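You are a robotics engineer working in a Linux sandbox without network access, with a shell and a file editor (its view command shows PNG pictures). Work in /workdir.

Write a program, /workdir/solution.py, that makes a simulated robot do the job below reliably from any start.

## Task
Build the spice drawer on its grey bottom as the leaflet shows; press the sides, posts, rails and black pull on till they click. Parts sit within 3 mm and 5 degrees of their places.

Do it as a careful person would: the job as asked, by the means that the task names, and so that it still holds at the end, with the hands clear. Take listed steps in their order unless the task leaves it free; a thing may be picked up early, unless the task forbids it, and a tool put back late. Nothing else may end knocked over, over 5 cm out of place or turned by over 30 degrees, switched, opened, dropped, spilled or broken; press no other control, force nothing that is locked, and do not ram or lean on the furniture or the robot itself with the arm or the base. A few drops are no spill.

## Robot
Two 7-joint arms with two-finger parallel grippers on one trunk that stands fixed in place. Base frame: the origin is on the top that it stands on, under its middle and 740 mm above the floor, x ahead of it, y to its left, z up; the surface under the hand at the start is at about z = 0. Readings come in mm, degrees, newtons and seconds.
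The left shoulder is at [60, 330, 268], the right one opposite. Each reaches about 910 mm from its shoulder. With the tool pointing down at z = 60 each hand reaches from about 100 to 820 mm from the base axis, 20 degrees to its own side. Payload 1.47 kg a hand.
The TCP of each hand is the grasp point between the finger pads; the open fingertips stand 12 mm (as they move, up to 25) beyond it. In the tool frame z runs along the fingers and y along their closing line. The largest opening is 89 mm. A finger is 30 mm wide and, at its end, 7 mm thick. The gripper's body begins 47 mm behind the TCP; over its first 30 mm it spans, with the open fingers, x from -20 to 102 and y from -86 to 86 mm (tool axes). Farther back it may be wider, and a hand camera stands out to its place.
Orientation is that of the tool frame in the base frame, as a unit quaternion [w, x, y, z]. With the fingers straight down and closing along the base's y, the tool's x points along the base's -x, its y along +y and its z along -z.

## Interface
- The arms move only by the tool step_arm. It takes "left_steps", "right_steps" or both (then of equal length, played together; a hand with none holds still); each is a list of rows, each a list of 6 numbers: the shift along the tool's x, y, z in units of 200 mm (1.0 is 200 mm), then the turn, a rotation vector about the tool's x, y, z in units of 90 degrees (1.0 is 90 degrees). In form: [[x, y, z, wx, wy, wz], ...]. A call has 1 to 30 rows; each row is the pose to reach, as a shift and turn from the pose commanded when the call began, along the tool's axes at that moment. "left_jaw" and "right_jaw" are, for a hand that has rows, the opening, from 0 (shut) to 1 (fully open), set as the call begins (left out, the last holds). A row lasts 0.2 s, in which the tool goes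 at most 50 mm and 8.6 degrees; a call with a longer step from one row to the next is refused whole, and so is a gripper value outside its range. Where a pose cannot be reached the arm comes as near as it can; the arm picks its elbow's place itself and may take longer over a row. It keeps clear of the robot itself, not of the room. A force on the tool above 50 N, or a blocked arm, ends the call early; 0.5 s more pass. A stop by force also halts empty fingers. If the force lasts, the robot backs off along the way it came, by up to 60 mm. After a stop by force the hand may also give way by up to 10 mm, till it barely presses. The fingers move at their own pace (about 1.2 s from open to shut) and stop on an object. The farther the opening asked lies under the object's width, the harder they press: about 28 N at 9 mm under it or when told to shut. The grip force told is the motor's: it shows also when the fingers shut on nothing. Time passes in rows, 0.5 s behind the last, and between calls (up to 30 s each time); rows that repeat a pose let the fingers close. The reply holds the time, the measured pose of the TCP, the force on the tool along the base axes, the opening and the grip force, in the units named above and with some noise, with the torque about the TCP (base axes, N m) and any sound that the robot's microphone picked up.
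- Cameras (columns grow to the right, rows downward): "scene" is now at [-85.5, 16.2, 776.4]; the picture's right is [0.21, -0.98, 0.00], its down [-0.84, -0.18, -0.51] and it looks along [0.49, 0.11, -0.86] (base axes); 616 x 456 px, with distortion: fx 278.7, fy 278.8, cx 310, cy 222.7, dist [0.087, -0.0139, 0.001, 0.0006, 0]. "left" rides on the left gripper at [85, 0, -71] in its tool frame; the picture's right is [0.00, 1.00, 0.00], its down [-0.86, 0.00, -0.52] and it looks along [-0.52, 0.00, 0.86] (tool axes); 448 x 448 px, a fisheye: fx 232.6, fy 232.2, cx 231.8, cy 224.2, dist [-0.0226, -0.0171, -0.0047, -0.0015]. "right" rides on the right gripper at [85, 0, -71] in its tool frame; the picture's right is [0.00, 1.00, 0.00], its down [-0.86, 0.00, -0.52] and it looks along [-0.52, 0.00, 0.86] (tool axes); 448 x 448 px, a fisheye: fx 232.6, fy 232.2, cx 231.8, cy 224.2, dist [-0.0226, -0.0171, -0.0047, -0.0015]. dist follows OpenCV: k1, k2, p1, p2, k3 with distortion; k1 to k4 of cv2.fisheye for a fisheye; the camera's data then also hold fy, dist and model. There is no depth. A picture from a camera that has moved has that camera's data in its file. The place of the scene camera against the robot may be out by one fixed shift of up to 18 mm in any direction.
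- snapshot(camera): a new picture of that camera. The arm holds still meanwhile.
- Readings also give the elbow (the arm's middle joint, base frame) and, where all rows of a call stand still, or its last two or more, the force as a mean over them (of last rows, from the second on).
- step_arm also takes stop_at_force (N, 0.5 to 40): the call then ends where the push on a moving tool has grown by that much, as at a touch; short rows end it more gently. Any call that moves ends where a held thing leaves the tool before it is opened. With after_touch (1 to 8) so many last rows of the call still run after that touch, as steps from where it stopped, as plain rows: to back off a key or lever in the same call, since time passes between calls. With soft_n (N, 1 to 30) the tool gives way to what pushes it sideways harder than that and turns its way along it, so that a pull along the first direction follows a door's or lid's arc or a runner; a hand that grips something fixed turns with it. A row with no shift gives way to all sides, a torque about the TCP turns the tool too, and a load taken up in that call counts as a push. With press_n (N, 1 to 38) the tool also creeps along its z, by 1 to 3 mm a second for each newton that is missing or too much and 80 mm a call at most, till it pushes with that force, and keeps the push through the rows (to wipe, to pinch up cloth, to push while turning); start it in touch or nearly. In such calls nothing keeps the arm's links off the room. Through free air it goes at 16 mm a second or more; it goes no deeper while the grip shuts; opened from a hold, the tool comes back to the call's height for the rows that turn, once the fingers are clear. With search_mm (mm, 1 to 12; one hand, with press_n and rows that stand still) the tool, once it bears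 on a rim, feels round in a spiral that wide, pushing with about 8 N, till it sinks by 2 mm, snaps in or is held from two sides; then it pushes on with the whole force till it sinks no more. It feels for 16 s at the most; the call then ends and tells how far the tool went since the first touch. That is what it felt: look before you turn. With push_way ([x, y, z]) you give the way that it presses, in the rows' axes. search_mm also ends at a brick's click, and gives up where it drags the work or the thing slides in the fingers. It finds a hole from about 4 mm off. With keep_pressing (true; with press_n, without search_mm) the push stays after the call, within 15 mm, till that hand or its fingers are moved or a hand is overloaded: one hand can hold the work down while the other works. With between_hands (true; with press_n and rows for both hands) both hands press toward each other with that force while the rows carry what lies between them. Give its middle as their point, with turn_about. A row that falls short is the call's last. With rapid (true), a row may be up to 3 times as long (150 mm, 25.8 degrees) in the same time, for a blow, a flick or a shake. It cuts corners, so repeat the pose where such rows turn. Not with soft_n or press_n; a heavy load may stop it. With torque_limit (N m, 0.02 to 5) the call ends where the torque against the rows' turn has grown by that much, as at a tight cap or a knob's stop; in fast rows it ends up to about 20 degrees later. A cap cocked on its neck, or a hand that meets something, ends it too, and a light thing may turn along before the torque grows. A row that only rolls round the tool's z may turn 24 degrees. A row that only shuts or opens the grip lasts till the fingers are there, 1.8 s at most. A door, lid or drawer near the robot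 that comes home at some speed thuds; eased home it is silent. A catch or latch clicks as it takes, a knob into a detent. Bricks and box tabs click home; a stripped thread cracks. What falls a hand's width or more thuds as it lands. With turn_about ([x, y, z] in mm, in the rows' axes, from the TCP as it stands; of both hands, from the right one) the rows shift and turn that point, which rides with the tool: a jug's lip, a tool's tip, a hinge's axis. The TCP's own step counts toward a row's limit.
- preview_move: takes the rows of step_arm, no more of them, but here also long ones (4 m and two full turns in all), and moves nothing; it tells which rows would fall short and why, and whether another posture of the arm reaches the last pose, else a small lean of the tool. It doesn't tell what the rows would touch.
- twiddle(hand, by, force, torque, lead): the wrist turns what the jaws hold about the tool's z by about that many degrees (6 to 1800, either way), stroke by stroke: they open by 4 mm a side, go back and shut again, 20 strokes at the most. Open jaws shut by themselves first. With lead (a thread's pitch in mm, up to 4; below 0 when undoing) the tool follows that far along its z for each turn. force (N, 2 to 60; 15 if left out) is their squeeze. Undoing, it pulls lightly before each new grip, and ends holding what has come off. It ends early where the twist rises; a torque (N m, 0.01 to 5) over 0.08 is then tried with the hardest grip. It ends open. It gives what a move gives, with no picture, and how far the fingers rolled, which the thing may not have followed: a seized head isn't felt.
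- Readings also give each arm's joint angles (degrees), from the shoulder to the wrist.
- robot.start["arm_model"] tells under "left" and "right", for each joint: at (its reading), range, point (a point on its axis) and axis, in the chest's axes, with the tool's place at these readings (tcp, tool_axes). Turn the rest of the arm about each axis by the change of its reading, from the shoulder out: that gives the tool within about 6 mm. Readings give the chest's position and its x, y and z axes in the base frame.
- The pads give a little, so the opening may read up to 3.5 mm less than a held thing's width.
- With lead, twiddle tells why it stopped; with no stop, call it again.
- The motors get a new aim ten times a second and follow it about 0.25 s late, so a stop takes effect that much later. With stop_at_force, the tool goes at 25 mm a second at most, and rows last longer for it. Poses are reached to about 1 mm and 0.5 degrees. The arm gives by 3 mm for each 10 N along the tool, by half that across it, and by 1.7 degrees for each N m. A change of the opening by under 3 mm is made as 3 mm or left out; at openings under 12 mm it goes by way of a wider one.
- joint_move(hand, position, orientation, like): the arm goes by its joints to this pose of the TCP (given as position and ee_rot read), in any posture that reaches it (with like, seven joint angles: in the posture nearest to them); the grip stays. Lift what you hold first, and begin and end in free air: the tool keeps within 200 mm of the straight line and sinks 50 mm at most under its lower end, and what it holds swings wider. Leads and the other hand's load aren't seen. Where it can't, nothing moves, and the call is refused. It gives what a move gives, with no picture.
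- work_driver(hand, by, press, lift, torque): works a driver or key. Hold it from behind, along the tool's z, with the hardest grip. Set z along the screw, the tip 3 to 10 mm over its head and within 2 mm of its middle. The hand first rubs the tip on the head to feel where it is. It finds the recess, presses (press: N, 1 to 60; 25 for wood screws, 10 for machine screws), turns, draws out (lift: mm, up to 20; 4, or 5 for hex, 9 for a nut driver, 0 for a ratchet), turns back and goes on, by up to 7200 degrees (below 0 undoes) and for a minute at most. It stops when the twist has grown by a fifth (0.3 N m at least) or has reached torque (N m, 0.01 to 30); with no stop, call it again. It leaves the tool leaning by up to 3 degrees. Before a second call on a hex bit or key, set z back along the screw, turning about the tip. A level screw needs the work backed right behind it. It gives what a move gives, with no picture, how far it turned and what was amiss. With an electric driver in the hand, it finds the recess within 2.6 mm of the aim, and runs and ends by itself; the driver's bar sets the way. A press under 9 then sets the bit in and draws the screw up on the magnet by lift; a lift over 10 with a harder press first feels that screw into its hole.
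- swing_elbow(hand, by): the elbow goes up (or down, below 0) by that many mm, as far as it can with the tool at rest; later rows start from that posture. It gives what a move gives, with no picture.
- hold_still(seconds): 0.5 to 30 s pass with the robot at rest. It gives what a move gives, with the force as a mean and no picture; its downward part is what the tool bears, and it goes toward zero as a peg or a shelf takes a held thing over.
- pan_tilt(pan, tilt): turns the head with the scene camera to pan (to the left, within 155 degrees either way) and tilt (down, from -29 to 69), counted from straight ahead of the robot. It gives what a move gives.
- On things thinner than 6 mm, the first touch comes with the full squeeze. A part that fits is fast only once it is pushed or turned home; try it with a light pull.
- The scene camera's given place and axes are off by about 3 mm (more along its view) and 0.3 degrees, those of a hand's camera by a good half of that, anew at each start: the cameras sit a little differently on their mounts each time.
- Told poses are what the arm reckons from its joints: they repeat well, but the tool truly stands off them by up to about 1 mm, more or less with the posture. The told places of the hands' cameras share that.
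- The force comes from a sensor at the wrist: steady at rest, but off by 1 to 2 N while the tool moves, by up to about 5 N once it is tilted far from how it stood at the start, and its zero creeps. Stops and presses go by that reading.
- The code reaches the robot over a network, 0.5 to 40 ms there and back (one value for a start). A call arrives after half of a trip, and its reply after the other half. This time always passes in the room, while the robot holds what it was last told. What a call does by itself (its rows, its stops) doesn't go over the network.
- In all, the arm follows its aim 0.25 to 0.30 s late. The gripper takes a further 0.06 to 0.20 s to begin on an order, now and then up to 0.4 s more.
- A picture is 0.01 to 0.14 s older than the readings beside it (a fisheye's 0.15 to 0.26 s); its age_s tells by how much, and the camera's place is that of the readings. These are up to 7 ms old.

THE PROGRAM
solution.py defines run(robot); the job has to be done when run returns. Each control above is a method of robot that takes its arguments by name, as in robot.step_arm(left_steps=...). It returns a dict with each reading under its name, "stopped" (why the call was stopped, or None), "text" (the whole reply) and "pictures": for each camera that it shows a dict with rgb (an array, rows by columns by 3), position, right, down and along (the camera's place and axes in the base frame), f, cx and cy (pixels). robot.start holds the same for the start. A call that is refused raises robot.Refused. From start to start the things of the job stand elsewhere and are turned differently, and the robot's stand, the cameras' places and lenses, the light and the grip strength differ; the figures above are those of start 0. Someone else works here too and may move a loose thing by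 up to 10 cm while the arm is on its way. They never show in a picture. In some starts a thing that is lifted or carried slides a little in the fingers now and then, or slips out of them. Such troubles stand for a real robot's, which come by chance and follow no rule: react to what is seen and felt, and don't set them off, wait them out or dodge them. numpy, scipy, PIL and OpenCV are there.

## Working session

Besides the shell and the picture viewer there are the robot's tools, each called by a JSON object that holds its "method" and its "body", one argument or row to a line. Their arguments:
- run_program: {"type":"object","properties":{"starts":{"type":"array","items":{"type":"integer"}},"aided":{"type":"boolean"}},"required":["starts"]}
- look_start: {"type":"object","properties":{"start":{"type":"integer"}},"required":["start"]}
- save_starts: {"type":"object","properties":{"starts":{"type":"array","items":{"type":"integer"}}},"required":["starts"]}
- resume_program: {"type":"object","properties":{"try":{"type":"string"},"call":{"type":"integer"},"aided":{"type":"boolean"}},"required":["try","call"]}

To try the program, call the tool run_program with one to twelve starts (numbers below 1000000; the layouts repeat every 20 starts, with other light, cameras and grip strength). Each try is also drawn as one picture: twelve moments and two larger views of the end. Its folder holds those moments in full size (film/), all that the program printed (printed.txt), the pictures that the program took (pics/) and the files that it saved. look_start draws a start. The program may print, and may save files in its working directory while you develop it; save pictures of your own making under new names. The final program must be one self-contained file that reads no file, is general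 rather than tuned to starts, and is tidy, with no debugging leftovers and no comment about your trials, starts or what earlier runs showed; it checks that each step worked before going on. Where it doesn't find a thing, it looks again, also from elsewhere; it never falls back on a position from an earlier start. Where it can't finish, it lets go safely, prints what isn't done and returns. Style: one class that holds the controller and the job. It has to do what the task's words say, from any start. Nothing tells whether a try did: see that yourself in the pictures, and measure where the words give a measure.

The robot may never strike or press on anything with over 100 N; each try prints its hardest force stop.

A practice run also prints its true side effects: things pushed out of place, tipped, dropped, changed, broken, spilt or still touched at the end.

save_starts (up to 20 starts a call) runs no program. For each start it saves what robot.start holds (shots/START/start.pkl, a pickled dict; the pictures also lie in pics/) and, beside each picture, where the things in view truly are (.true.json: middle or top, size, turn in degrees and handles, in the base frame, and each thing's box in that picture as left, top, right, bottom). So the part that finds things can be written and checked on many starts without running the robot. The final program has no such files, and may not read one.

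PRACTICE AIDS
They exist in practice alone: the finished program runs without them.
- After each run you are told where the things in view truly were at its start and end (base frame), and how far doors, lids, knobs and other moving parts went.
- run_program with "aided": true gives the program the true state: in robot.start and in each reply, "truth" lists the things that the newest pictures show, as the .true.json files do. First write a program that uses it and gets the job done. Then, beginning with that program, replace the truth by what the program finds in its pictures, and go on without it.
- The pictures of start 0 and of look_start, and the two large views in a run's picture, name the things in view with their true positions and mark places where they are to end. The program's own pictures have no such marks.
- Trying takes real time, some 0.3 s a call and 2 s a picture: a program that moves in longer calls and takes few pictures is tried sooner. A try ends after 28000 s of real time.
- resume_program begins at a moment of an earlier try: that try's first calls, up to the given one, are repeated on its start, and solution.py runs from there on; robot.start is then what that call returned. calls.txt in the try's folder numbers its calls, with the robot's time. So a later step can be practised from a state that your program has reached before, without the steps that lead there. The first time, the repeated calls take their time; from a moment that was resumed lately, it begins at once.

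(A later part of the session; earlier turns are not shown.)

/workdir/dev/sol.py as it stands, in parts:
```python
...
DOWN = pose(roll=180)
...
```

{"method": "run_program", "body": {
  "starts": [55,160,162,164,171,172,173,177,161,168,179,166],
  "aided": true
}}

```text
start 55: the program ran to its end; ended at 3193 s after 1794 calls; force stops 0; side effects: none; picture: runs/035_start55/film.png
truly, at the start (base frame, mm): drawer back middle [305.0, -182.0, 43.0], turned 0.0 degrees; oak drawer front middle [305.0, 599.0, 71.0], turned 180.0 degrees; oak divider middle [305.0, 402.0, 38.0], turned 0.0 degrees; oak divider middle [305.0, 442.0, 38.0], turned 0.0 degrees; oak divider middle [305.0, 482.0, 38.0], turned 0.0 degrees; walnut divider middle [305.0, -62.0, 38.0], turned 0.0 degrees; walnut divider middle [305.0, -102.0, 38.0], turned 0.0 degrees; walnut divider middle [305.0, -142.0, 38.0], turned 0.0 degrees; left drawer side middle [305.0, 360.0, 50.0], turned -90.0 degrees; right drawer side middle [305.0, -20.0, 50.0], turned -90.0 degrees; rail post middle [395.0, 535.0, 39.0], turned -90.0 degrees; rail post middle [440.0, 535.0, 39.0], turned -90.0 degrees; rail post middle [355.0, -235.0, 39.0], turned -90.0 degrees; rail post middle [410.0, -235.0, 39.0], turned -90.0 degrees; gallery rail middle [255.0, 533.0, 34.0], turned -90.0 degrees; gallery rail middle [255.0, -282.0, 34.0], turned -90.0 degrees
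truly, at the end (base frame, mm): drawer back middle [408.0, 108.0, 62.0], turned -105.0 degrees; oak drawer front middle [159.0, 168.0, 73.0], turned -106.0 degrees; oak divider middle [278.0, 80.0, 54.0], turned -14.0 degrees; oak divider middle [292.0, 137.0, 54.0], turned -14.0 degrees; oak divider middle [306.0, 193.0, 55.0], turned -14.0 degrees; walnut divider middle [347.0, 124.0, 55.0], turned -104.0 degrees; walnut divider middle [292.0, 137.0, 55.0], turned -104.0 degrees; walnut divider middle [237.0, 150.0, 55.0], turned 76.0 degrees; left drawer side middle [327.0, 259.0, 64.0], turned -104.0 degrees; right drawer side middle [247.0, -11.0, 34.0], turned 1.0 degrees; rail post middle [393.0, 515.0, 31.0], turned 19.0 degrees; rail post middle [441.0, 536.0, 39.0], turned -90.0 degrees; rail post middle [18.0, -69.0, 5.0], turned 11.0 degrees; rail post middle [410.0, -234.0, 39.0], turned -90.0 degrees; gallery rail middle [257.0, 510.0, 21.0], turned 79.0 degrees; gallery rail middle [255.0, -281.0, 34.0], turned -90.0 degrees
Stopped: the post 1 cannot be picked up.
Not done: post 1, post 2, post 3, post 4, left rail, right rail, pull

start 160: the program ran to its end; ended at 696 s after 592 calls; force stops 0; side effects: none; picture: runs/035_start160/film.png
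truly, at the start (base frame, mm): drawer back middle [355.0, -232.0, 43.0], turned 0.0 degrees; oak drawer front middle [355.0, 549.0, 71.0], turned 180.0 degrees; oak divider middle [355.0, 352.0, 38.0], turned 0.0 degrees; oak divider middle [355.0, 392.0, 38.0], turned 0.0 degrees; oak divider middle [355.0, 432.0, 38.0], turned 0.0 degrees; walnut divider middle [355.0, -112.0, 38.0], turned 0.0 degrees; walnut divider middle [355.0, -152.0, 38.0], turned 0.0 degrees; walnut divider middle [355.0, -192.0, 38.0], turned 0.0 degrees; left drawer side middle [355.0, 310.0, 50.0], turned -90.0 degrees; right drawer side middle [355.0, -70.0, 50.0], turned -90.0 degrees; rail post middle [445.0, 485.0, 39.0], turned -90.0 degrees; rail post middle [490.0, 485.0, 39.0], turned -90.0 degrees; rail post middle [405.0, -285.0, 39.0], turned -90.0 degrees; rail post middle [460.0, -285.0, 39.0], turned -90.0 degrees; gallery rail middle [305.0, 483.0, 34.0], turned -90.0 degrees; gallery rail middle [305.0, -332.0, 34.0], turned -90.0 degrees
truly, at the end (base frame, mm): drawer back middle [491.0, 120.0, 59.0], turned -90.0 degrees; oak drawer front middle [242.0, 120.0, 74.0], turned -90.0 degrees; oak divider middle [363.0, 352.0, 38.0], turned 0.0 degrees; oak divider middle [355.0, 392.0, 38.0], turned 0.0 degrees; oak divider middle [355.0, 432.0, 38.0], turned 0.0 degrees; walnut divider middle [355.0, -112.0, 38.0], turned 0.0 degrees; walnut divider middle [355.0, -152.0, 38.0], turned 0.0 degrees; walnut divider middle [355.0, -192.0, 38.0], turned 0.0 degrees; left drawer side middle [373.0, 244.0, 54.0], turned -90.0 degrees; right drawer side middle [373.0, -4.0, 54.0], turned -90.0 degrees; rail post middle [445.0, 485.0, 39.0], turned -90.0 degrees; rail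 post middle [490.0, 485.0, 39.0], turned -90.0 degrees; rail post middle [405.0, -285.0, 39.0], turned -90.0 degrees; rail post middle [460.0, -285.0, 39.0], turned -90.0 degrees; gallery rail middle [305.0, 483.0, 34.0], turned -90.0 degrees; gallery rail middle [305.0, -332.0, 34.0], turned -90.0 degrees
Stopped: the oak divider 1 does not go in.
Not done: oak divider 1, oak divider 2, oak divider 3, walnut divider 1, walnut divider 2, walnut divider 3, post 1, post 2, post 3, post 4, left rail, right rail, pull

start 162: the program ran to its end; ended at 27 s after 14 calls; force stops 0; side effects: none; picture: runs/035_start162/film.png
truly, at the start (base frame, mm): drawer back middle [305.0, -182.0, 43.0], turned 0.0 degrees; oak drawer front middle [305.0, 599.0, 71.0], turned 180.0 degrees; oak divider middle [305.0, 402.0, 38.0], turned 0.0 degrees; oak divider middle [305.0, 442.0, 38.0], turned 0.0 degrees; oak divider middle [305.0, 482.0, 38.0], turned 0.0 degrees; walnut divider middle [305.0, -62.0, 38.0], turned 0.0 degrees; walnut divider middle [305.0, -102.0, 38.0], turned 0.0 degrees; walnut divider middle [305.0, -142.0, 38.0], turned 0.0 degrees; left drawer side middle [305.0, 360.0, 50.0], turned -90.0 degrees; right drawer side middle [305.0, -20.0, 50.0], turned -90.0 degrees; rail post middle [395.0, 535.0, 39.0], turned -90.0 degrees; rail post middle [440.0, 535.0, 39.0], turned -90.0 degrees; rail post middle [355.0, -235.0, 39.0], turned -90.0 degrees; rail post middle [410.0, -235.0, 39.0], turned -90.0 degrees; gallery rail middle [255.0, 533.0, 34.0], turned -90.0 degrees; gallery rail middle [255.0, -282.0, 34.0], turned -90.0 degrees
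truly, at the end (base frame, mm): drawer back middle [305.0, -182.0, 43.0], turned 0.0 degrees; oak drawer front middle [305.0, 599.0, 71.0], turned 180.0 degrees; oak divider middle [305.0, 402.0, 38.0], turned 0.0 degrees; oak divider middle [305.0, 442.0, 38.0], turned 0.0 degrees; oak divider middle [305.0, 482.0, 38.0], turned 0.0 degrees; walnut divider middle [305.0, -62.0, 38.0], turned 0.0 degrees; walnut divider middle [305.0, -102.0, 38.0], turned 0.0 degrees; walnut divider middle [305.0, -142.0, 38.0], turned 0.0 degrees; left drawer side middle [305.0, 360.0, 50.0], turned -90.0 degrees; right drawer side middle [305.0, -20.0, 50.0], turned -90.0 degrees; rail post middle [395.0, 535.0, 39.0], turned -90.0 degrees; rail post middle [440.0, 535.0, 39.0], turned -90.0 degrees; rail post middle [355.0, -235.0, 39.0], turned -90.0 degrees; rail post middle [410.0, -235.0, 39.0], turned -90.0 degrees; gallery rail middle [255.0, 533.0, 34.0], turned -90.0 degrees; gallery rail middle [255.0, -282.0, 34.0], turned -90.0 degrees
Stopped: the grey bottom is not to be seen.
Not done: left side, right side, back, front, oak divider 1, oak divider 2, oak divider 3, walnut divider 1, walnut divider 2, walnut divider 3, post 1, post 2, post 3, post 4, left rail, right rail, pull

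start 164: the program ran to its end; ended at 1442 s after 952 calls; force stops 0; side effects: none; picture: runs/035_start164/film.png
truly, at the start (base frame, mm): drawer back middle [355.0, -332.0, 43.0], turned 0.0 degrees; oak drawer front middle [355.0, 449.0, 71.0], turned -180.0 degrees; oak divider middle [355.0, 252.0, 38.0], turned 0.0 degrees; oak divider middle [355.0, 292.0, 38.0], turned 0.0 degrees; oak divider middle [355.0, 332.0, 38.0], turned 0.0 degrees; walnut divider middle [355.0, -212.0, 38.0], turned 0.0 degrees; walnut divider middle [355.0, -252.0, 38.0], turned 0.0 degrees; walnut divider middle [355.0, -292.0, 38.0], turned 0.0 degrees; left drawer side middle [355.0, 210.0, 50.0], turned -90.0 degrees; right drawer side middle [355.0, -170.0, 50.0], turned -90.0 degrees; rail post middle [445.0, 385.0, 39.0], turned -90.0 degrees; rail post middle [490.0, 385.0, 39.0], turned -90.0 degrees; rail post middle [405.0, -385.0, 39.0], turned -90.0 degrees; rail post middle [460.0, -385.0, 39.0], turned -90.0 degrees; gallery rail middle [305.0, 383.0, 34.0], turned -90.0 degrees; gallery rail middle [305.0, -432.0, 34.0], turned -90.0 degrees
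truly, at the end (base frame, mm): drawer back middle [491.0, 20.0, 59.0], turned -90.0 degrees; oak drawer front middle [242.0, 20.0, 74.0], turned -90.0 degrees; oak divider middle [372.0, -39.0, 54.0], turned 0.0 degrees; oak divider middle [372.0, 20.0, 54.0], turned 0.0 degrees; oak divider middle [372.0, 78.0, 54.0], turned 0.0 degrees; walnut divider middle [429.0, 20.0, 54.0], turned -90.0 degrees; walnut divider middle [372.0, 20.0, 54.0], turned -90.0 degrees; walnut divider middle [316.0, 20.0, 54.0], turned -90.0 degrees; left drawer side middle [373.0, 144.0, 54.0], turned -90.0 degrees; right drawer side middle [372.0, -104.0, 54.0], turned -90.0 degrees; rail post middle [288.0, 144.0, 99.0], turned -90.0 degrees; rail post middle [435.0, 159.0, 20.0], turned -76.0 degrees; rail post middle [288.0, -104.0, 99.0], turned -90.0 degrees; rail post middle [458.0, -104.0, 99.0], turned -104.0 degrees; gallery rail middle [305.0, 383.0, 34.0], turned -90.0 degrees; gallery rail middle [305.0, -432.0, 34.0], turned -90.0 degrees
Stopped: the post 4 cannot be picked up.
Not done: post 4, left rail, right rail, pull

start 171: the program ran to its end; ended at 907 s after 383 calls; force stops 3, the hardest at 50 N; side effects: none; picture: runs/035_start171/film.png
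truly, at the start (base frame, mm): drawer back middle [355.0, -282.0, 43.0], turned 0.0 degrees; oak drawer front middle [355.0, 499.0, 71.0], turned -180.0 degrees; oak divider middle [355.0, 302.0, 38.0], turned 0.0 degrees; oak divider middle [355.0, 342.0, 38.0], turned 0.0 degrees; oak divider middle [355.0, 382.0, 38.0], turned 0.0 degrees; walnut divider middle [355.0, -162.0, 38.0], turned 0.0 degrees; walnut divider middle [355.0, -202.0, 38.0], turned 0.0 degrees; walnut divider middle [355.0, -242.0, 38.0], turned 0.0 degrees; left drawer side middle [355.0, 260.0, 50.0], turned -90.0 degrees; right drawer side middle [355.0, -120.0, 50.0], turned -90.0 degrees; rail post middle [445.0, 435.0, 39.0], turned -90.0 degrees; rail post middle [490.0, 435.0, 39.0], turned -90.0 degrees; rail post middle [405.0, -335.0, 39.0], turned -90.0 degrees; rail post middle [460.0, -335.0, 39.0], turned -90.0 degrees; gallery rail middle [305.0, 433.0, 34.0], turned -90.0 degrees; gallery rail middle [305.0, -382.0, 34.0], turned -90.0 degrees
truly, at the end (base frame, mm): drawer back middle [491.0, 70.0, 59.0], turned -90.0 degrees; oak drawer front middle [321.0, 248.0, 55.0], turned -180.0 degrees; oak divider middle [355.0, 304.0, 38.0], turned 0.0 degrees; oak divider middle [355.0, 342.0, 38.0], turned 0.0 degrees; oak divider middle [355.0, 382.0, 38.0], turned 0.0 degrees; walnut divider middle [355.0, -162.0, 38.0], turned 0.0 degrees; walnut divider middle [355.0, -202.0, 38.0], turned 0.0 degrees; walnut divider middle [355.0, -242.0, 38.0], turned 0.0 degrees; left drawer side middle [374.0, 194.0, 54.0], turned -90.0 degrees; right drawer side middle [373.0, -54.0, 54.0], turned -90.0 degrees; rail post middle [445.0, 435.0, 39.0], turned -90.0 degrees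; rail post middle [490.0, 435.0, 39.0], turned -90.0 degrees; rail post middle [405.0, -335.0, 39.0], turned -90.0 degrees; rail post middle [460.0, -335.0, 39.0], turned -90.0 degrees; gallery rail middle [305.0, 433.0, 34.0], turned -90.0 degrees; gallery rail middle [305.0, -382.0, 34.0], turned -90.0 degrees
Stopped: the front cannot be picked up.
Not done: front, oak divider 1, oak divider 2, oak divider 3, walnut divider 1, walnut divider 2, walnut divider 3, post 1, post 2, post 3, post 4, left rail, right rail, pull

start 172: the program ran to its end; ended at 1612 s after 1107 calls; force stops 0; side effects: none; picture: runs/035_start172/film.png
truly, at the start (base frame, mm): drawer back middle [305.0, -132.0, 43.0], turned 0.0 degrees; oak drawer front middle [305.0, 649.0, 71.0], turned -180.0 degrees; oak divider middle [305.0, 452.0, 38.0], turned 0.0 degrees; oak divider middle [305.0, 492.0, 38.0], turned 0.0 degrees; oak divider middle [305.0, 532.0, 38.0], turned 0.0 degrees; walnut divider middle [305.0, -12.0, 38.0], turned 0.0 degrees; walnut divider middle [305.0, -52.0, 38.0], turned 0.0 degrees; walnut divider middle [305.0, -92.0, 38.0], turned 0.0 degrees; left drawer side middle [305.0, 410.0, 50.0], turned -90.0 degrees; right drawer side middle [305.0, 30.0, 50.0], turned -90.0 degrees; rail post middle [395.0, 585.0, 39.0], turned -90.0 degrees; rail post middle [440.0, 585.0, 39.0], turned -90.0 degrees; rail post middle [355.0, -185.0, 39.0], turned -90.0 degrees; rail post middle [410.0, -185.0, 39.0], turned -90.0 degrees; gallery rail middle [255.0, 583.0, 34.0], turned -90.0 degrees; gallery rail middle [255.0, -232.0, 34.0], turned -90.0 degrees
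truly, at the end (base frame, mm): drawer back middle [441.0, 220.0, 59.0], turned -90.0 degrees; oak drawer front middle [192.0, 221.0, 74.0], turned -90.0 degrees; oak divider middle [322.0, 162.0, 54.0], turned 0.0 degrees; oak divider middle [322.0, 220.0, 54.0], turned 0.0 degrees; oak divider middle [323.0, 279.0, 54.0], turned 0.0 degrees; walnut divider middle [379.0, 220.0, 54.0], turned -90.0 degrees; walnut divider middle [322.0, 220.0, 54.0], turned -90.0 degrees; walnut divider middle [266.0, 220.0, 54.0], turned -90.0 degrees; left drawer side middle [323.0, 344.0, 54.0], turned -90.0 degrees; right drawer side middle [323.0, 96.0, 54.0], turned -90.0 degrees; rail post middle [408.0, 344.0, 99.0], turned -90.0 degrees; rail post middle [238.0, 96.0, 99.0], turned -90.0 degrees; rail post middle [408.0, 96.0, 99.0], turned -90.0 degrees; gallery rail middle [323.0, 344.0, 118.0], turned -90.0 degrees; gallery rail middle [323.0, 96.0, 118.0], turned -90.0 degrees; edge pull middle [235.0, -182.0, 32.0], turned 0.0 degrees
Stopped: it found no way there; nothing moved.
Not done: pull

start 173: the program ran to its end; ended at 1158 s after 815 calls; force stops 1, the hardest at 50 N; side effects: none; picture: runs/035_start173/film.png
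truly, at the start (base frame, mm): drawer back middle [305.0, -332.0, 43.0], turned 0.0 degrees; oak drawer front middle [305.0, 449.0, 71.0], turned -180.0 degrees; oak divider middle [305.0, 252.0, 38.0], turned 0.0 degrees; oak divider middle [305.0, 292.0, 38.0], turned 0.0 degrees; oak divider middle [305.0, 332.0, 38.0], turned 0.0 degrees; walnut divider middle [305.0, -212.0, 38.0], turned 0.0 degrees; walnut divider middle [305.0, -252.0, 38.0], turned 0.0 degrees; walnut divider middle [305.0, -292.0, 38.0], turned 0.0 degrees; left drawer side middle [305.0, 210.0, 50.0], turned -90.0 degrees; right drawer side middle [305.0, -170.0, 50.0], turned -90.0 degrees; rail post middle [395.0, 385.0, 39.0], turned -90.0 degrees; rail post middle [440.0, 385.0, 39.0], turned -90.0 degrees; rail post middle [355.0, -385.0, 39.0], turned -90.0 degrees; rail post middle [410.0, -385.0, 39.0], turned -90.0 degrees; gallery rail middle [255.0, 383.0, 34.0], turned -90.0 degrees; gallery rail middle [255.0, -432.0, 34.0], turned -90.0 degrees
truly, at the end (base frame, mm): drawer back middle [441.0, 20.0, 59.0], turned -90.0 degrees; oak drawer front middle [192.0, 20.0, 74.0], turned -90.0 degrees; oak divider middle [323.0, -39.0, 54.0], turned 0.0 degrees; oak divider middle [323.0, 20.0, 54.0], turned 0.0 degrees; oak divider middle [323.0, 78.0, 54.0], turned 0.0 degrees; walnut divider middle [379.0, 20.0, 54.0], turned -90.0 degrees; walnut divider middle [323.0, 20.0, 54.0], turned -90.0 degrees; walnut divider middle [266.0, 20.0, 54.0], turned -90.0 degrees; left drawer side middle [323.0, 144.0, 54.0], turned -90.0 degrees; right drawer side middle [323.0, -104.0, 54.0], turned -90.0 degrees; rail post middle [336.0, 226.0, 20.0], turned -95.0 degrees; rail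 post middle [440.0, 385.0, 39.0], turned -90.0 degrees; rail post middle [238.0, -104.0, 99.0], turned -90.0 degrees; rail post middle [408.0, -104.0, 99.0], turned -89.0 degrees; gallery rail middle [255.0, 383.0, 34.0], turned -90.0 degrees; gallery rail middle [255.0, -432.0, 34.0], turned -90.0 degrees
Stopped: the left hand cannot get to its place.
Not done: post 3, post 4, left rail, right rail, pull

start 177: the program ran to its end; ended at 738 s after 277 calls; force stops 0; side effects: none; picture: runs/035_start177/film.png
truly, at the start (base frame, mm): drawer back middle [305.0, -282.0, 43.0], turned 0.0 degrees; oak drawer front middle [305.0, 499.0, 71.0], turned 180.0 degrees; oak divider middle [305.0, 302.0, 38.0], turned 0.0 degrees; oak divider middle [305.0, 342.0, 38.0], turned 0.0 degrees; oak divider middle [305.0, 382.0, 38.0], turned 0.0 degrees; walnut divider middle [305.0, -162.0, 38.0], turned 0.0 degrees; walnut divider middle [305.0, -202.0, 38.0], turned 0.0 degrees; walnut divider middle [305.0, -242.0, 38.0], turned 0.0 degrees; left drawer side middle [305.0, 260.0, 50.0], turned -90.0 degrees; right drawer side middle [305.0, -120.0, 50.0], turned -90.0 degrees; rail post middle [395.0, 435.0, 39.0], turned -90.0 degrees; rail post middle [440.0, 435.0, 39.0], turned -90.0 degrees; rail post middle [355.0, -335.0, 39.0], turned -90.0 degrees; rail post middle [410.0, -335.0, 39.0], turned -90.0 degrees; gallery rail middle [255.0, 433.0, 34.0], turned -90.0 degrees; gallery rail middle [255.0, -382.0, 34.0], turned -90.0 degrees
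truly, at the end (base frame, mm): drawer back middle [441.0, 70.0, 59.0], turned -90.0 degrees; oak drawer front middle [302.0, 457.0, 51.0], turned -177.0 degrees; oak divider middle [305.0, 302.0, 38.0], turned 0.0 degrees; oak divider middle [305.0, 342.0, 38.0], turned 0.0 degrees; oak divider middle [305.0, 382.0, 38.0], turned 0.0 degrees; walnut divider middle [305.0, -162.0, 38.0], turned 0.0 degrees; walnut divider middle [305.0, -202.0, 38.0], turned 0.0 degrees; walnut divider middle [305.0, -242.0, 38.0], turned 0.0 degrees; left drawer side middle [323.0, 194.0, 54.0], turned -90.0 degrees; right drawer side middle [323.0, -54.0, 54.0], turned -90.0 degrees; rail post middle [370.0, 424.0, 23.0], turned -58.0 degrees; rail post middle [355.0, -335.0, 39.0], turned -90.0 degrees; rail post middle [410.0, -335.0, 39.0], turned -90.0 degrees; gallery rail middle [255.0, 432.0, 34.0], turned -90.0 degrees; gallery rail middle [255.0, -382.0, 34.0], turned -90.0 degrees; edge pull middle [235.0, -333.0, 32.0], turned 0.0 degrees
Stopped: the left hand cannot get to its place.
Not done: front, oak divider 1, oak divider 2, oak divider 3, walnut divider 1, walnut divider 2, walnut divider 3, post 1, post 2, post 3, post 4, left rail, right rail, pull

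start 161: the program ran to its end; ended at 1020 s after 463 calls; force stops 1, the hardest at 50 N; side effects: none; picture: runs/035_start161/film.png
truly, at the start (base frame, mm): drawer back middle [355.0, -232.0, 43.0], turned 0.0 degrees; oak drawer front middle [355.0, 549.0, 71.0], turned -180.0 degrees; oak divider middle [355.0, 352.0, 38.0], turned 0.0 degrees; oak divider middle [355.0, 392.0, 38.0], turned 0.0 degrees; oak divider middle [355.0, 432.0, 38.0], turned 0.0 degrees; walnut divider middle [355.0, -112.0, 38.0], turned 0.0 degrees; walnut divider middle [355.0, -152.0, 38.0], turned 0.0 degrees; walnut divider middle [355.0, -192.0, 38.0], turned 0.0 degrees; left drawer side middle [355.0, 310.0, 50.0], turned -90.0 degrees; right drawer side middle [355.0, -70.0, 50.0], turned -90.0 degrees; rail post middle [445.0, 485.0, 39.0], turned -90.0 degrees; rail post middle [490.0, 485.0, 39.0], turned -90.0 degrees; rail post middle [405.0, -285.0, 39.0], turned -90.0 degrees; rail post middle [460.0, -285.0, 39.0], turned -90.0 degrees; gallery rail middle [305.0, 483.0, 34.0], turned -90.0 degrees; gallery rail middle [305.0, -332.0, 34.0], turned -90.0 degrees
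truly, at the end (base frame, mm): drawer back middle [491.0, 121.0, 59.0], turned -90.0 degrees; oak drawer front middle [353.0, 501.0, 55.0], turned -179.0 degrees; oak divider middle [355.0, 352.0, 38.0], turned 0.0 degrees; oak divider middle [355.0, 392.0, 38.0], turned 0.0 degrees; oak divider middle [354.0, 432.0, 38.0], turned 0.0 degrees; walnut divider middle [355.0, -112.0, 38.0], turned 0.0 degrees; walnut divider middle [355.0, -152.0, 38.0], turned 0.0 degrees; walnut divider middle [355.0, -192.0, 38.0], turned 0.0 degrees; left drawer side middle [373.0, 244.0, 54.0], turned -90.0 degrees; right drawer side middle [373.0, -4.0, 54.0], turned -90.0 degrees; rail post middle [405.0, -285.0, 39.0], turned -90.0 degrees; rail post middle [460.0, -285.0, 39.0], turned -90.0 degrees; gallery rail middle [305.0, -332.0, 34.0], turned -90.0 degrees; edge pull middle [285.0, -283.0, 32.0], turned 0.0 degrees
Stopped: it found no way there; nothing moved.
Not done: front, oak divider 1, oak divider 2, oak divider 3, walnut divider 1, walnut divider 2, walnut divider 3, post 1, post 2, post 3, post 4, left rail, right rail, pull

start 168: the program ran to its end; ended at 1379 s after 936 calls; force stops 0; side effects: none; picture: runs/035_start168/film.png
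truly, at the start (base frame, mm): drawer back middle [305.0, -182.0, 43.0], turned 0.0 degrees; oak drawer front middle [305.0, 599.0, 71.0], turned 180.0 degrees; oak divider middle [305.0, 402.0, 38.0], turned 0.0 degrees; oak divider middle [305.0, 442.0, 38.0], turned 0.0 degrees; oak divider middle [305.0, 482.0, 38.0], turned 0.0 degrees; walnut divider middle [305.0, -62.0, 38.0], turned 0.0 degrees; walnut divider middle [305.0, -102.0, 38.0], turned 0.0 degrees; walnut divider middle [305.0, -142.0, 38.0], turned 0.0 degrees; left drawer side middle [305.0, 360.0, 50.0], turned -90.0 degrees; right drawer side middle [305.0, -20.0, 50.0], turned -90.0 degrees; rail post middle [395.0, 535.0, 39.0], turned -90.0 degrees; rail post middle [440.0, 535.0, 39.0], turned -90.0 degrees; rail post middle [355.0, -235.0, 39.0], turned -90.0 degrees; rail post middle [410.0, -235.0, 39.0], turned -90.0 degrees; gallery rail middle [255.0, 533.0, 34.0], turned -90.0 degrees; gallery rail middle [255.0, -282.0, 34.0], turned -90.0 degrees
truly, at the end (base frame, mm): drawer back middle [441.0, 169.0, 59.0], turned -90.0 degrees; oak drawer front middle [192.0, 170.0, 74.0], turned -90.0 degrees; oak divider middle [322.0, 111.0, 54.0], turned 0.0 degrees; oak divider middle [322.0, 170.0, 54.0], turned 0.0 degrees; oak divider middle [322.0, 228.0, 54.0], turned 0.0 degrees; walnut divider middle [312.0, -62.0, 38.0], turned 0.0 degrees; walnut divider middle [305.0, -102.0, 38.0], turned 0.0 degrees; walnut divider middle [305.0, -142.0, 38.0], turned 0.0 degrees; left drawer side middle [323.0, 294.0, 54.0], turned -90.0 degrees; right drawer side middle [323.0, 46.0, 54.0], turned -90.0 degrees; rail post middle [395.0, 535.0, 39.0], turned -90.0 degrees; rail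 post middle [440.0, 535.0, 39.0], turned -90.0 degrees; rail post middle [355.0, -235.0, 39.0], turned -90.0 degrees; rail post middle [410.0, -235.0, 39.0], turned -90.0 degrees; gallery rail middle [255.0, 533.0, 34.0], turned -90.0 degrees; gallery rail middle [255.0, -282.0, 34.0], turned -90.0 degrees
Stopped: the walnut divider 1 does not go in.
Not done: walnut divider 1, walnut divider 2, walnut divider 3, post 1, post 2, post 3, post 4, left rail, right rail, pull

start 179: the program ran to its end; ended at 2590 s after 1945 calls; force stops 0; side effects: none; picture: runs/035_start179/film.png
truly, at the start (base frame, mm): drawer back middle [355.0, -332.0, 43.0], turned 0.0 degrees; oak drawer front middle [355.0, 449.0, 71.0], turned 180.0 degrees; oak divider middle [355.0, 252.0, 38.0], turned 0.0 degrees; oak divider middle [355.0, 292.0, 38.0], turned 0.0 degrees; oak divider middle [355.0, 332.0, 38.0], turned 0.0 degrees; walnut divider middle [355.0, -212.0, 38.0], turned 0.0 degrees; walnut divider middle [355.0, -252.0, 38.0], turned 0.0 degrees; walnut divider middle [355.0, -292.0, 38.0], turned 0.0 degrees; left drawer side middle [355.0, 210.0, 50.0], turned -90.0 degrees; right drawer side middle [355.0, -170.0, 50.0], turned -90.0 degrees; rail post middle [445.0, 385.0, 39.0], turned -90.0 degrees; rail post middle [490.0, 385.0, 39.0], turned -90.0 degrees; rail post middle [405.0, -385.0, 39.0], turned -90.0 degrees; rail post middle [460.0, -385.0, 39.0], turned -90.0 degrees; gallery rail middle [305.0, 383.0, 34.0], turned -90.0 degrees; gallery rail middle [305.0, -432.0, 34.0], turned -90.0 degrees
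truly, at the end (base frame, mm): drawer back middle [492.0, 20.0, 59.0], turned -90.0 degrees; oak drawer front middle [243.0, 20.0, 74.0], turned -90.0 degrees; oak divider middle [373.0, -39.0, 54.0], turned 0.0 degrees; oak divider middle [373.0, 20.0, 54.0], turned 0.0 degrees; oak divider middle [373.0, 78.0, 54.0], turned 0.0 degrees; walnut divider middle [429.0, 20.0, 54.0], turned -90.0 degrees; walnut divider middle [373.0, 20.0, 54.0], turned -90.0 degrees; walnut divider middle [316.0, 20.0, 54.0], turned -90.0 degrees; left drawer side middle [374.0, 144.0, 54.0], turned -90.0 degrees; right drawer side middle [373.0, -104.0, 54.0], turned -90.0 degrees; rail post middle [289.0, 144.0, 99.0], turned -105.0 degrees; rail post middle [459.0, 143.0, 99.0], turned -90.0 degrees; rail post middle [288.0, -104.0, 99.0], turned -90.0 degrees; rail post middle [458.0, -105.0, 99.0], turned -90.0 degrees; gallery rail middle [374.0, 144.0, 118.0], turned -90.0 degrees; gallery rail middle [373.0, -104.0, 118.0], turned -90.0 degrees
The drawer is built.

start 166: the program ran to its end; ended at 336 s after 184 calls; force stops 0; side effects: none; picture: runs/035_start166/film.png
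truly, at the start (base frame, mm): drawer back middle [355.0, -232.0, 43.0], turned 0.0 degrees; oak drawer front middle [355.0, 549.0, 71.0], turned 180.0 degrees; oak divider middle [355.0, 352.0, 38.0], turned 0.0 degrees; oak divider middle [355.0, 392.0, 38.0], turned 0.0 degrees; oak divider middle [355.0, 432.0, 38.0], turned 0.0 degrees; walnut divider middle [355.0, -112.0, 38.0], turned 0.0 degrees; walnut divider middle [355.0, -152.0, 38.0], turned 0.0 degrees; walnut divider middle [355.0, -192.0, 38.0], turned 0.0 degrees; left drawer side middle [355.0, 310.0, 50.0], turned -90.0 degrees; right drawer side middle [355.0, -70.0, 50.0], turned -90.0 degrees; rail post middle [445.0, 485.0, 39.0], turned -90.0 degrees; rail post middle [490.0, 485.0, 39.0], turned -90.0 degrees; rail post middle [405.0, -285.0, 39.0], turned -90.0 degrees; rail post middle [460.0, -285.0, 39.0], turned -90.0 degrees; gallery rail middle [305.0, 483.0, 34.0], turned -90.0 degrees; gallery rail middle [305.0, -332.0, 34.0], turned -90.0 degrees
truly, at the end (base frame, mm): drawer back middle [491.0, 120.0, 59.0], turned -90.0 degrees; oak drawer front middle [366.0, 536.0, 45.0], turned -173.0 degrees; oak divider middle [355.0, 352.0, 38.0], turned 0.0 degrees; oak divider middle [355.0, 392.0, 38.0], turned 0.0 degrees; oak divider middle [355.0, 432.0, 38.0], turned 0.0 degrees; walnut divider middle [355.0, -112.0, 38.0], turned 0.0 degrees; walnut divider middle [355.0, -152.0, 38.0], turned 0.0 degrees; walnut divider middle [355.0, -192.0, 38.0], turned 0.0 degrees; left drawer side middle [373.0, 244.0, 54.0], turned -90.0 degrees; right drawer side middle [373.0, -4.0, 54.0], turned -90.0 degrees; rail post middle [445.0, 485.0, 39.0], turned -75.0 degrees; rail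 post middle [490.0, 485.0, 39.0], turned -90.0 degrees; rail post middle [405.0, -285.0, 39.0], turned -90.0 degrees; rail post middle [460.0, -285.0, 39.0], turned -90.0 degrees; gallery rail middle [305.0, 483.0, 34.0], turned -90.0 degrees; gallery rail middle [305.0, -332.0, 34.0], turned -90.0 degrees
Stopped: the left hand cannot get to its place.
Not done: front, oak divider 1, oak divider 2, oak divider 3, walnut divider 1, walnut divider 2, walnut divider 3, post 1, post 2, post 3, post 4, left rail, right rail, pull
```

```bash
cd /workdir; cat > dev/rl.sh <<'E'
#!/bin/bash
# recovery log: dev/rl.sh 033_start13[01]   (only the last find of each hunt)
for d in /workdir/runs/$1*; do echo "== $(basename $d)"; grep -E "^ +R |SHORT|CHECK|felt None|SET DOWN|50 N" $d/dev.txt | grep -v "R orbit" | sed -E 's/ +/ /g; s/\[ /[/g; s/ \]/]/g; s/-0\. /0 /g; s/\. / /g; s/\.\]/]/g; s/^ R//; s/; the commanded.*//; s/ grip \[.*//; s/ err / e/; s/share //; s/ cost / c/' | awk '/^ found/ {f=$0; n++; next} {if (n) print f, "(" n ")"; n=0; print} END {if (n) print f, "(" n ")"}' | cut -c1-120 | awk '/^ (snatch|hang|take_over|in hand|retrieved|felt|SET|lay_down|grasp|drag)/ {printf " |%s", $0; next} {printf "\n%s", $0} END {print ""}' | grep -v '^$'; done
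E
for s in 160 168 172 173 164; do dev/rl.sh 035_start$s; done
```

```text
== 035_start160
 DROPPED left side #30 [7 -7 -115 19 -2 -4]
 retrieve left side #30
 found [-14 217 23 -13 -1 4] 0.57 e[0.2 1.3 4.4] tilt 13 (3) | grasp #51 c1.5 w 14 open 36 depth 17 lean 0 tilt 13 | snatch True 14.0 short -0.2 | hang True #63 14.0 | in hand [2.3 -0.9 -4.9 -0.1 -1.4 -0.1] 0.49 | take_over True #80 14.0  | SET DOWN #82 | retrieved False 154 s | felt None | SET DOWN #259 | felt None | SET DOWN #387 | felt None | SET DOWN #430 | felt None | SET DOWN #483 | felt None | SET DOWN #527 | felt None | SET DOWN #568
== 035_start168
 DROPPED back #91 [4 -4 -73 -6 1 -1]
 retrieve back #91
 found [-6 -352 20 4 2 -2] 0.51 e[1.2 0.2 1.4] tilt 5 (3) | grasp #112 c0.8 w 12 open 31 depth 21 lean 0 tilt 5 | snatch True 12.1 short -0.2 | hang True #124 12.1 | in hand [-0.7 -0.5 -1.8 -2.1 1.2 -0.3] 0.50 | take_over True #141 12.1  | SET DOWN #143 | retrieved False 156 s
 DROPPED oak divider 2 #281 [2 4 -86 -5 3 4]
 retrieve oak divider 2 #281
 found [-15 244 -1 90 0 -4] 0.62 e[-0.1 -0.7 0.5] tilt 90 (3) | grasp #302 c1.3 w 45 open 65 depth 15 lean 0 tilt 0 | snatch True 44.9 short -0.3 | hang True #314 5.9 | in hand [-0.1 -0.8 1.6 -3.7 -0.4 -0.2] 0.46 | take_over True #331 5.9  | SET DOWN #333 | retrieved False 152 s
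 DROPPED walnut divider 1 #449 [4 3 -61 -8 -2 -5]
 retrieve walnut divider 1 #449
 found [-15 -220 -1 -90 0 3] 0.61 e[0.5 -0.4 -0.2] tilt 90 (3) | grasp #470 c6.2 w 45 open 61 depth 5 lean 0 tilt 0 | snatch False 60.8 short 0.1
 found [-15 -208 -1 -90 0 -0] 0.62 e[0.9 -0.3 -0.1] tilt 90 (3) | grasp #498 c8.7 w 45 open 67 depth 6 lean 0 tilt 0 | snatch True 44.9 short -0.4 | hang False #505 19.9
 found [-13 -226 -1 90 0 1] 0.62 e[0.6 0.8 -0.4] tilt 90 (3) | drag #526 [-6 11 0] c7.0 tilt 0
 found [-14 -221 -1 89 0 -0] 0.59 e[0.7 1.1 -0.3] tilt 90 (3) | grasp #552 c11.2 w 45 open 55 depth 6 lean 0 tilt 1 | snatch True 44.9 short 1.1 | hang True #564 5.9 | in hand [-1 -1.1 0.4 -2.2 -0.2 -0.1] 0.53 | take_over True #581 5.9  | SET DOWN #583 | retrieved False 389 s | felt None | felt None | SET DOWN #648 | felt None | felt None | SET DOWN #714 | felt None | felt None | SET DOWN #781 | felt None | felt None | SET DOWN #849 | felt None | felt None | SET DOWN #919
== 035_start172
 DROPPED left side #30 [-6 -1 -63 1 3 -4]
 retrieve left side #30
 found [-19 215 21 -46 0 0] 0.62 e[-0.3 4.8 4] tilt 46 (3) | grasp #51 c9.9 w 56 open 77 depth 8 lean 3 tilt 21 | snatch True 56.8 short 0.1 | hang True #63 13.6 | in hand [3.5 0.6 -0.5 2.6 0.2 -0.4] 0.58 | take_over True #80 14.0  | SET DOWN #82 | retrieved False 158 s
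 DROPPED right side #141 [4 1 -40 3 1 -1]
 retrieve right side #141
 found [-11 -215 21 49 1 0] 0.56 e[0.5 -3.4 2.5] tilt 49 (3) | grasp #162 c9.3 w 56 open 77 depth 10 lean 0 tilt 33 | snatch True 57.3 short 1.3 | hang True #174 14.0 | in hand [-1.6 0.2 0.2 -0.1 -0.1 0.7] 0.57 | take_over True #191 14.0  | SET DOWN #193 | retrieved False 158 s
 DROPPED front #285 [-25 190 -113 9 3 -38]
 retrieve front #285
 found [-70 251 80 1 1 40] 0.49 e[-5.9 8 -1.2] tilt 0 (3) | grasp #306 c0.6 w 18 open 39 depth 22 lean 0 tilt 1 | snatch True 18.1 short -0.1 | SET DOWN #312 | retrieved False 122 s | felt None | SET DOWN #383
 DROPPED walnut divider 3 #632 [7 -10 -116 -7 0 -4]
 retrieve walnut divider 3 #632
 found [1 -307 -2 -93 0 -7] 0.54 e[-0.1 -0.1 -0.6] tilt 90 (3) | grasp #653 c1.1 w 45 open 66 depth 16 lean 0 tilt 3 | snatch True 44.8 short -0.8 | hang True #665 6.0 | in hand [0.9 1.6 0.1 0.8 -0.1 0.1] 0.60 | take_over True #682 6.0  | SET DOWN #684 | retrieved False 148 s
 DROPPED post 3 #827 [-82 75 -117 0 0 0]
 retrieve post 3 #827
 found [16 268 -10 -138 -2 -105] 0.43 e[-0.6 1.3 1.1] tilt 90 (6) | grasp #868 c7.0 w 10 open 27 depth 10 lean 0 tilt 4 | snatch True 9.7 short 0.2 | hang True #880 9.9 | SET DOWN #882 | retrieved False 163 s
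 SHORT ['right hand out of reach, approached as far as the arm can: row 12 (row 12: the arm would meet the other arm; sh | SET DOWN #1085
 SHORT ['right hand out of reach, approached as far as the arm can: row 1 (row 1: the arm would meet the other arm; shor
== 035_start173
 DROPPED front #124 [6 0 -99 -14 3 6]
 retrieve front #124
 found [-7 426 47 0 -1 -5] 0.58 e[-0.3 9.5 -1.4] tilt 0 (3) | grasp #145 c0.8 w 18 open 37 depth 21 lean 0 tilt 1 | snatch True 18.0 short 0.5 | SET DOWN #151 | retrieved False 147 s
 DROPPED oak divider 2 #285 [2 1 -32 -2 1 1]
 retrieve oak divider 2 #285
 found [-17 273 15 -5 -1 -1] 0.51 e[-1.4 -0.1 1.6] tilt 6 (3) | grasp #306 c0.7 w 6 open 26 depth 22 lean 0 tilt 5 | snatch True 6.1 short 0.1 | hang True #318 6.1 | in hand [0.5 0.2 -14.4 -0.5 -2.7 0.4] 0.50 | take_over True #335 6.1  | SET DOWN #337 | retrieved False 152 s | felt None
 DROPPED post 3 #666 [-98 149 -134 0 0 0]
 retrieve post 3 #666
 found [-4 209 -10 -172 -3 -19] 0.48 e[-1.7 0.1 0.9] tilt 90 (3) | grasp #687 c27.5 w 40 open 60 depth 4 lean 20 tilt 21 | snatch False 60.5 short 0.3
 found [1 208 -10 -103 4 165] 0.52 e[-1.2 0.3 0.6] tilt 90 (3) | grasp #713 c34.3 w 10 open 30 depth 4 lean 5 tilt 25 | snatch False 29.9 short 1.7
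 found [2 208 -10 -25 3 166] 0.51 e[-0.7 -0.1 0.8] tilt 90 (3) | grasp #739 c32.0 w 40 open 57 depth 4 lean 18 tilt 19 | snatch False 57.2 short 0.6
 found [8 206 -10 -94 2 172] 0.50 e[-1.9 0.4 1.3] tilt 90 (6) | grasp #785 c31.4 w 40 open 56 depth 5 lean 20 tilt 20 | snatch False 56.5 short 0.6
 found [-226 264 -27 -41 2 -144] 0.53 e[-239.4 58.2 -16] tilt 90 (3) | grasp #811 c51.5 w 10 open 18 depth 6 lean 0 tilt 41
 STOP stopped in row 13 (left hand): the force on the tool passed its limit at 50 N (the readings are from after the sto
 SHORT ["left hand out of reach, approached as far as the arm can: row 4 (row 4: the arm would meet the robot's body; sh
== 035_start164
 DROPPED left side #30 [1 1 -33 -5 -2 2]
 retrieve left side #30
 found [-18 212 21 -52 1 -0] 0.60 e[0.8 4.2 2.9] tilt 51 (3) | grasp #51 c7.3 w 56 open 78 depth 11 lean 0 tilt 13 | snatch True 56.4 short -0.4 | hang True #63 13.6 | in hand [4.9 0.2 -0.5 3 0.7 -0.7] 0.60 | take_over True #80 13.9  | SET DOWN #82 | retrieved False 158 s
 DROPPED back #170 [1 4 -60 -7 -3 -2]
 retrieve back #170
 found [-17 -363 24 0 0 2] 0.52 e[0.3 0.9 0.2] tilt 0 (3) | grasp #191 c0.8 w 12 open 33 depth 18 lean 0 tilt 0 | snatch True 12.1 short -0.2 | hang True #203 12.1 | in hand [1.7 0.9 -4.1 0.1 -0.8 -0.1] 0.58 | take_over True #220 12.1  | SET DOWN #222 | retrieved False 153 s | felt None
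 DROPPED walnut divider 3 #543 [-8 -6 -113 -15 -4 -7]
 retrieve walnut divider 3 #543
 found [-18 -341 -1 87 0 4] 0.65 e[0.2 0.7 -0.5] tilt 90 (3) | grasp #564 c2.5 w 45 open 66 depth 15 lean 0 tilt 3 | snatch True 44.9 short -0.1 | hang True #576 6.0 | in hand [-0.3 0 -1 2.6 -0.5 -0.4] 0.52 | take_over True #593 6.0  | SET DOWN #595 | retrieved False 157 s
 DROPPED post 4 #757 [-30 221 -134 0 0 0]
 retrieve post 4 #757
 found [62 138 -12 176 -3 -166] 0.58 e[0.8 0.1 -0.8] tilt 90 (3) | grasp #778 c77.8 w 10 open 20 depth 4 lean 21 tilt 50 | snatch False 20.1 short 33.2
 found [61 139 -10 -166 0 -165] 0.55 e[-0.8 0.4 1] tilt 90 (3) | grasp #802 c59.3 w 10 open 14 depth 3 lean 13 tilt 40 | snatch False 14.8 short 5.0
 found [63 139 -12 -180 9 -165] 0.60 e[1.3 0.4 -0.7] tilt 90 (3) | grasp #826 c59.0 w 10 open 15 depth 6 lean 15 tilt 46 | snatch False 14.8 short 6.2
 found [62 139 -10 -153 1 -165] 0.56 e[0.6 0.6 1.1] tilt 90 (3) | grasp #850 c71.7 w 10 open 17 depth 5 lean 14 tilt 43 | snatch False 16.8 short 7.4
 found [63 139 -11 176 -7 18] 0.57 e[1.1 0.7 0.5] tilt 90 (3) | grasp #874 c76.2 w 10 open 19 depth 4 lean 14 tilt 49 | snatch False 18.9 short 23.7
 found [62 139 -9 154 5 -165] 0.54 e[0.8 0.9 2] tilt 90 (3) | grasp #898 c68.6 w 10 open 18 depth 4 lean 5 tilt 47 | snatch False 18.0 short 2.2
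 found [62 139 -12 9 -5 -166] 0.59 e[0.7 0.3 -0.8] tilt 90 (3) | grasp #924 c94.6 w 10 open 15 depth 6 lean 12 tilt 45 | snatch False 14.8 short 27.0
 found [62 139 -10 -84 0 -164] 0.57 e[0.7 0.8 1.4] tilt 90 (3) | grasp #948 c84.9 w 10 open 14 depth 4 lean 0 tilt 51 | snatch False 13.9 short 24.6
```

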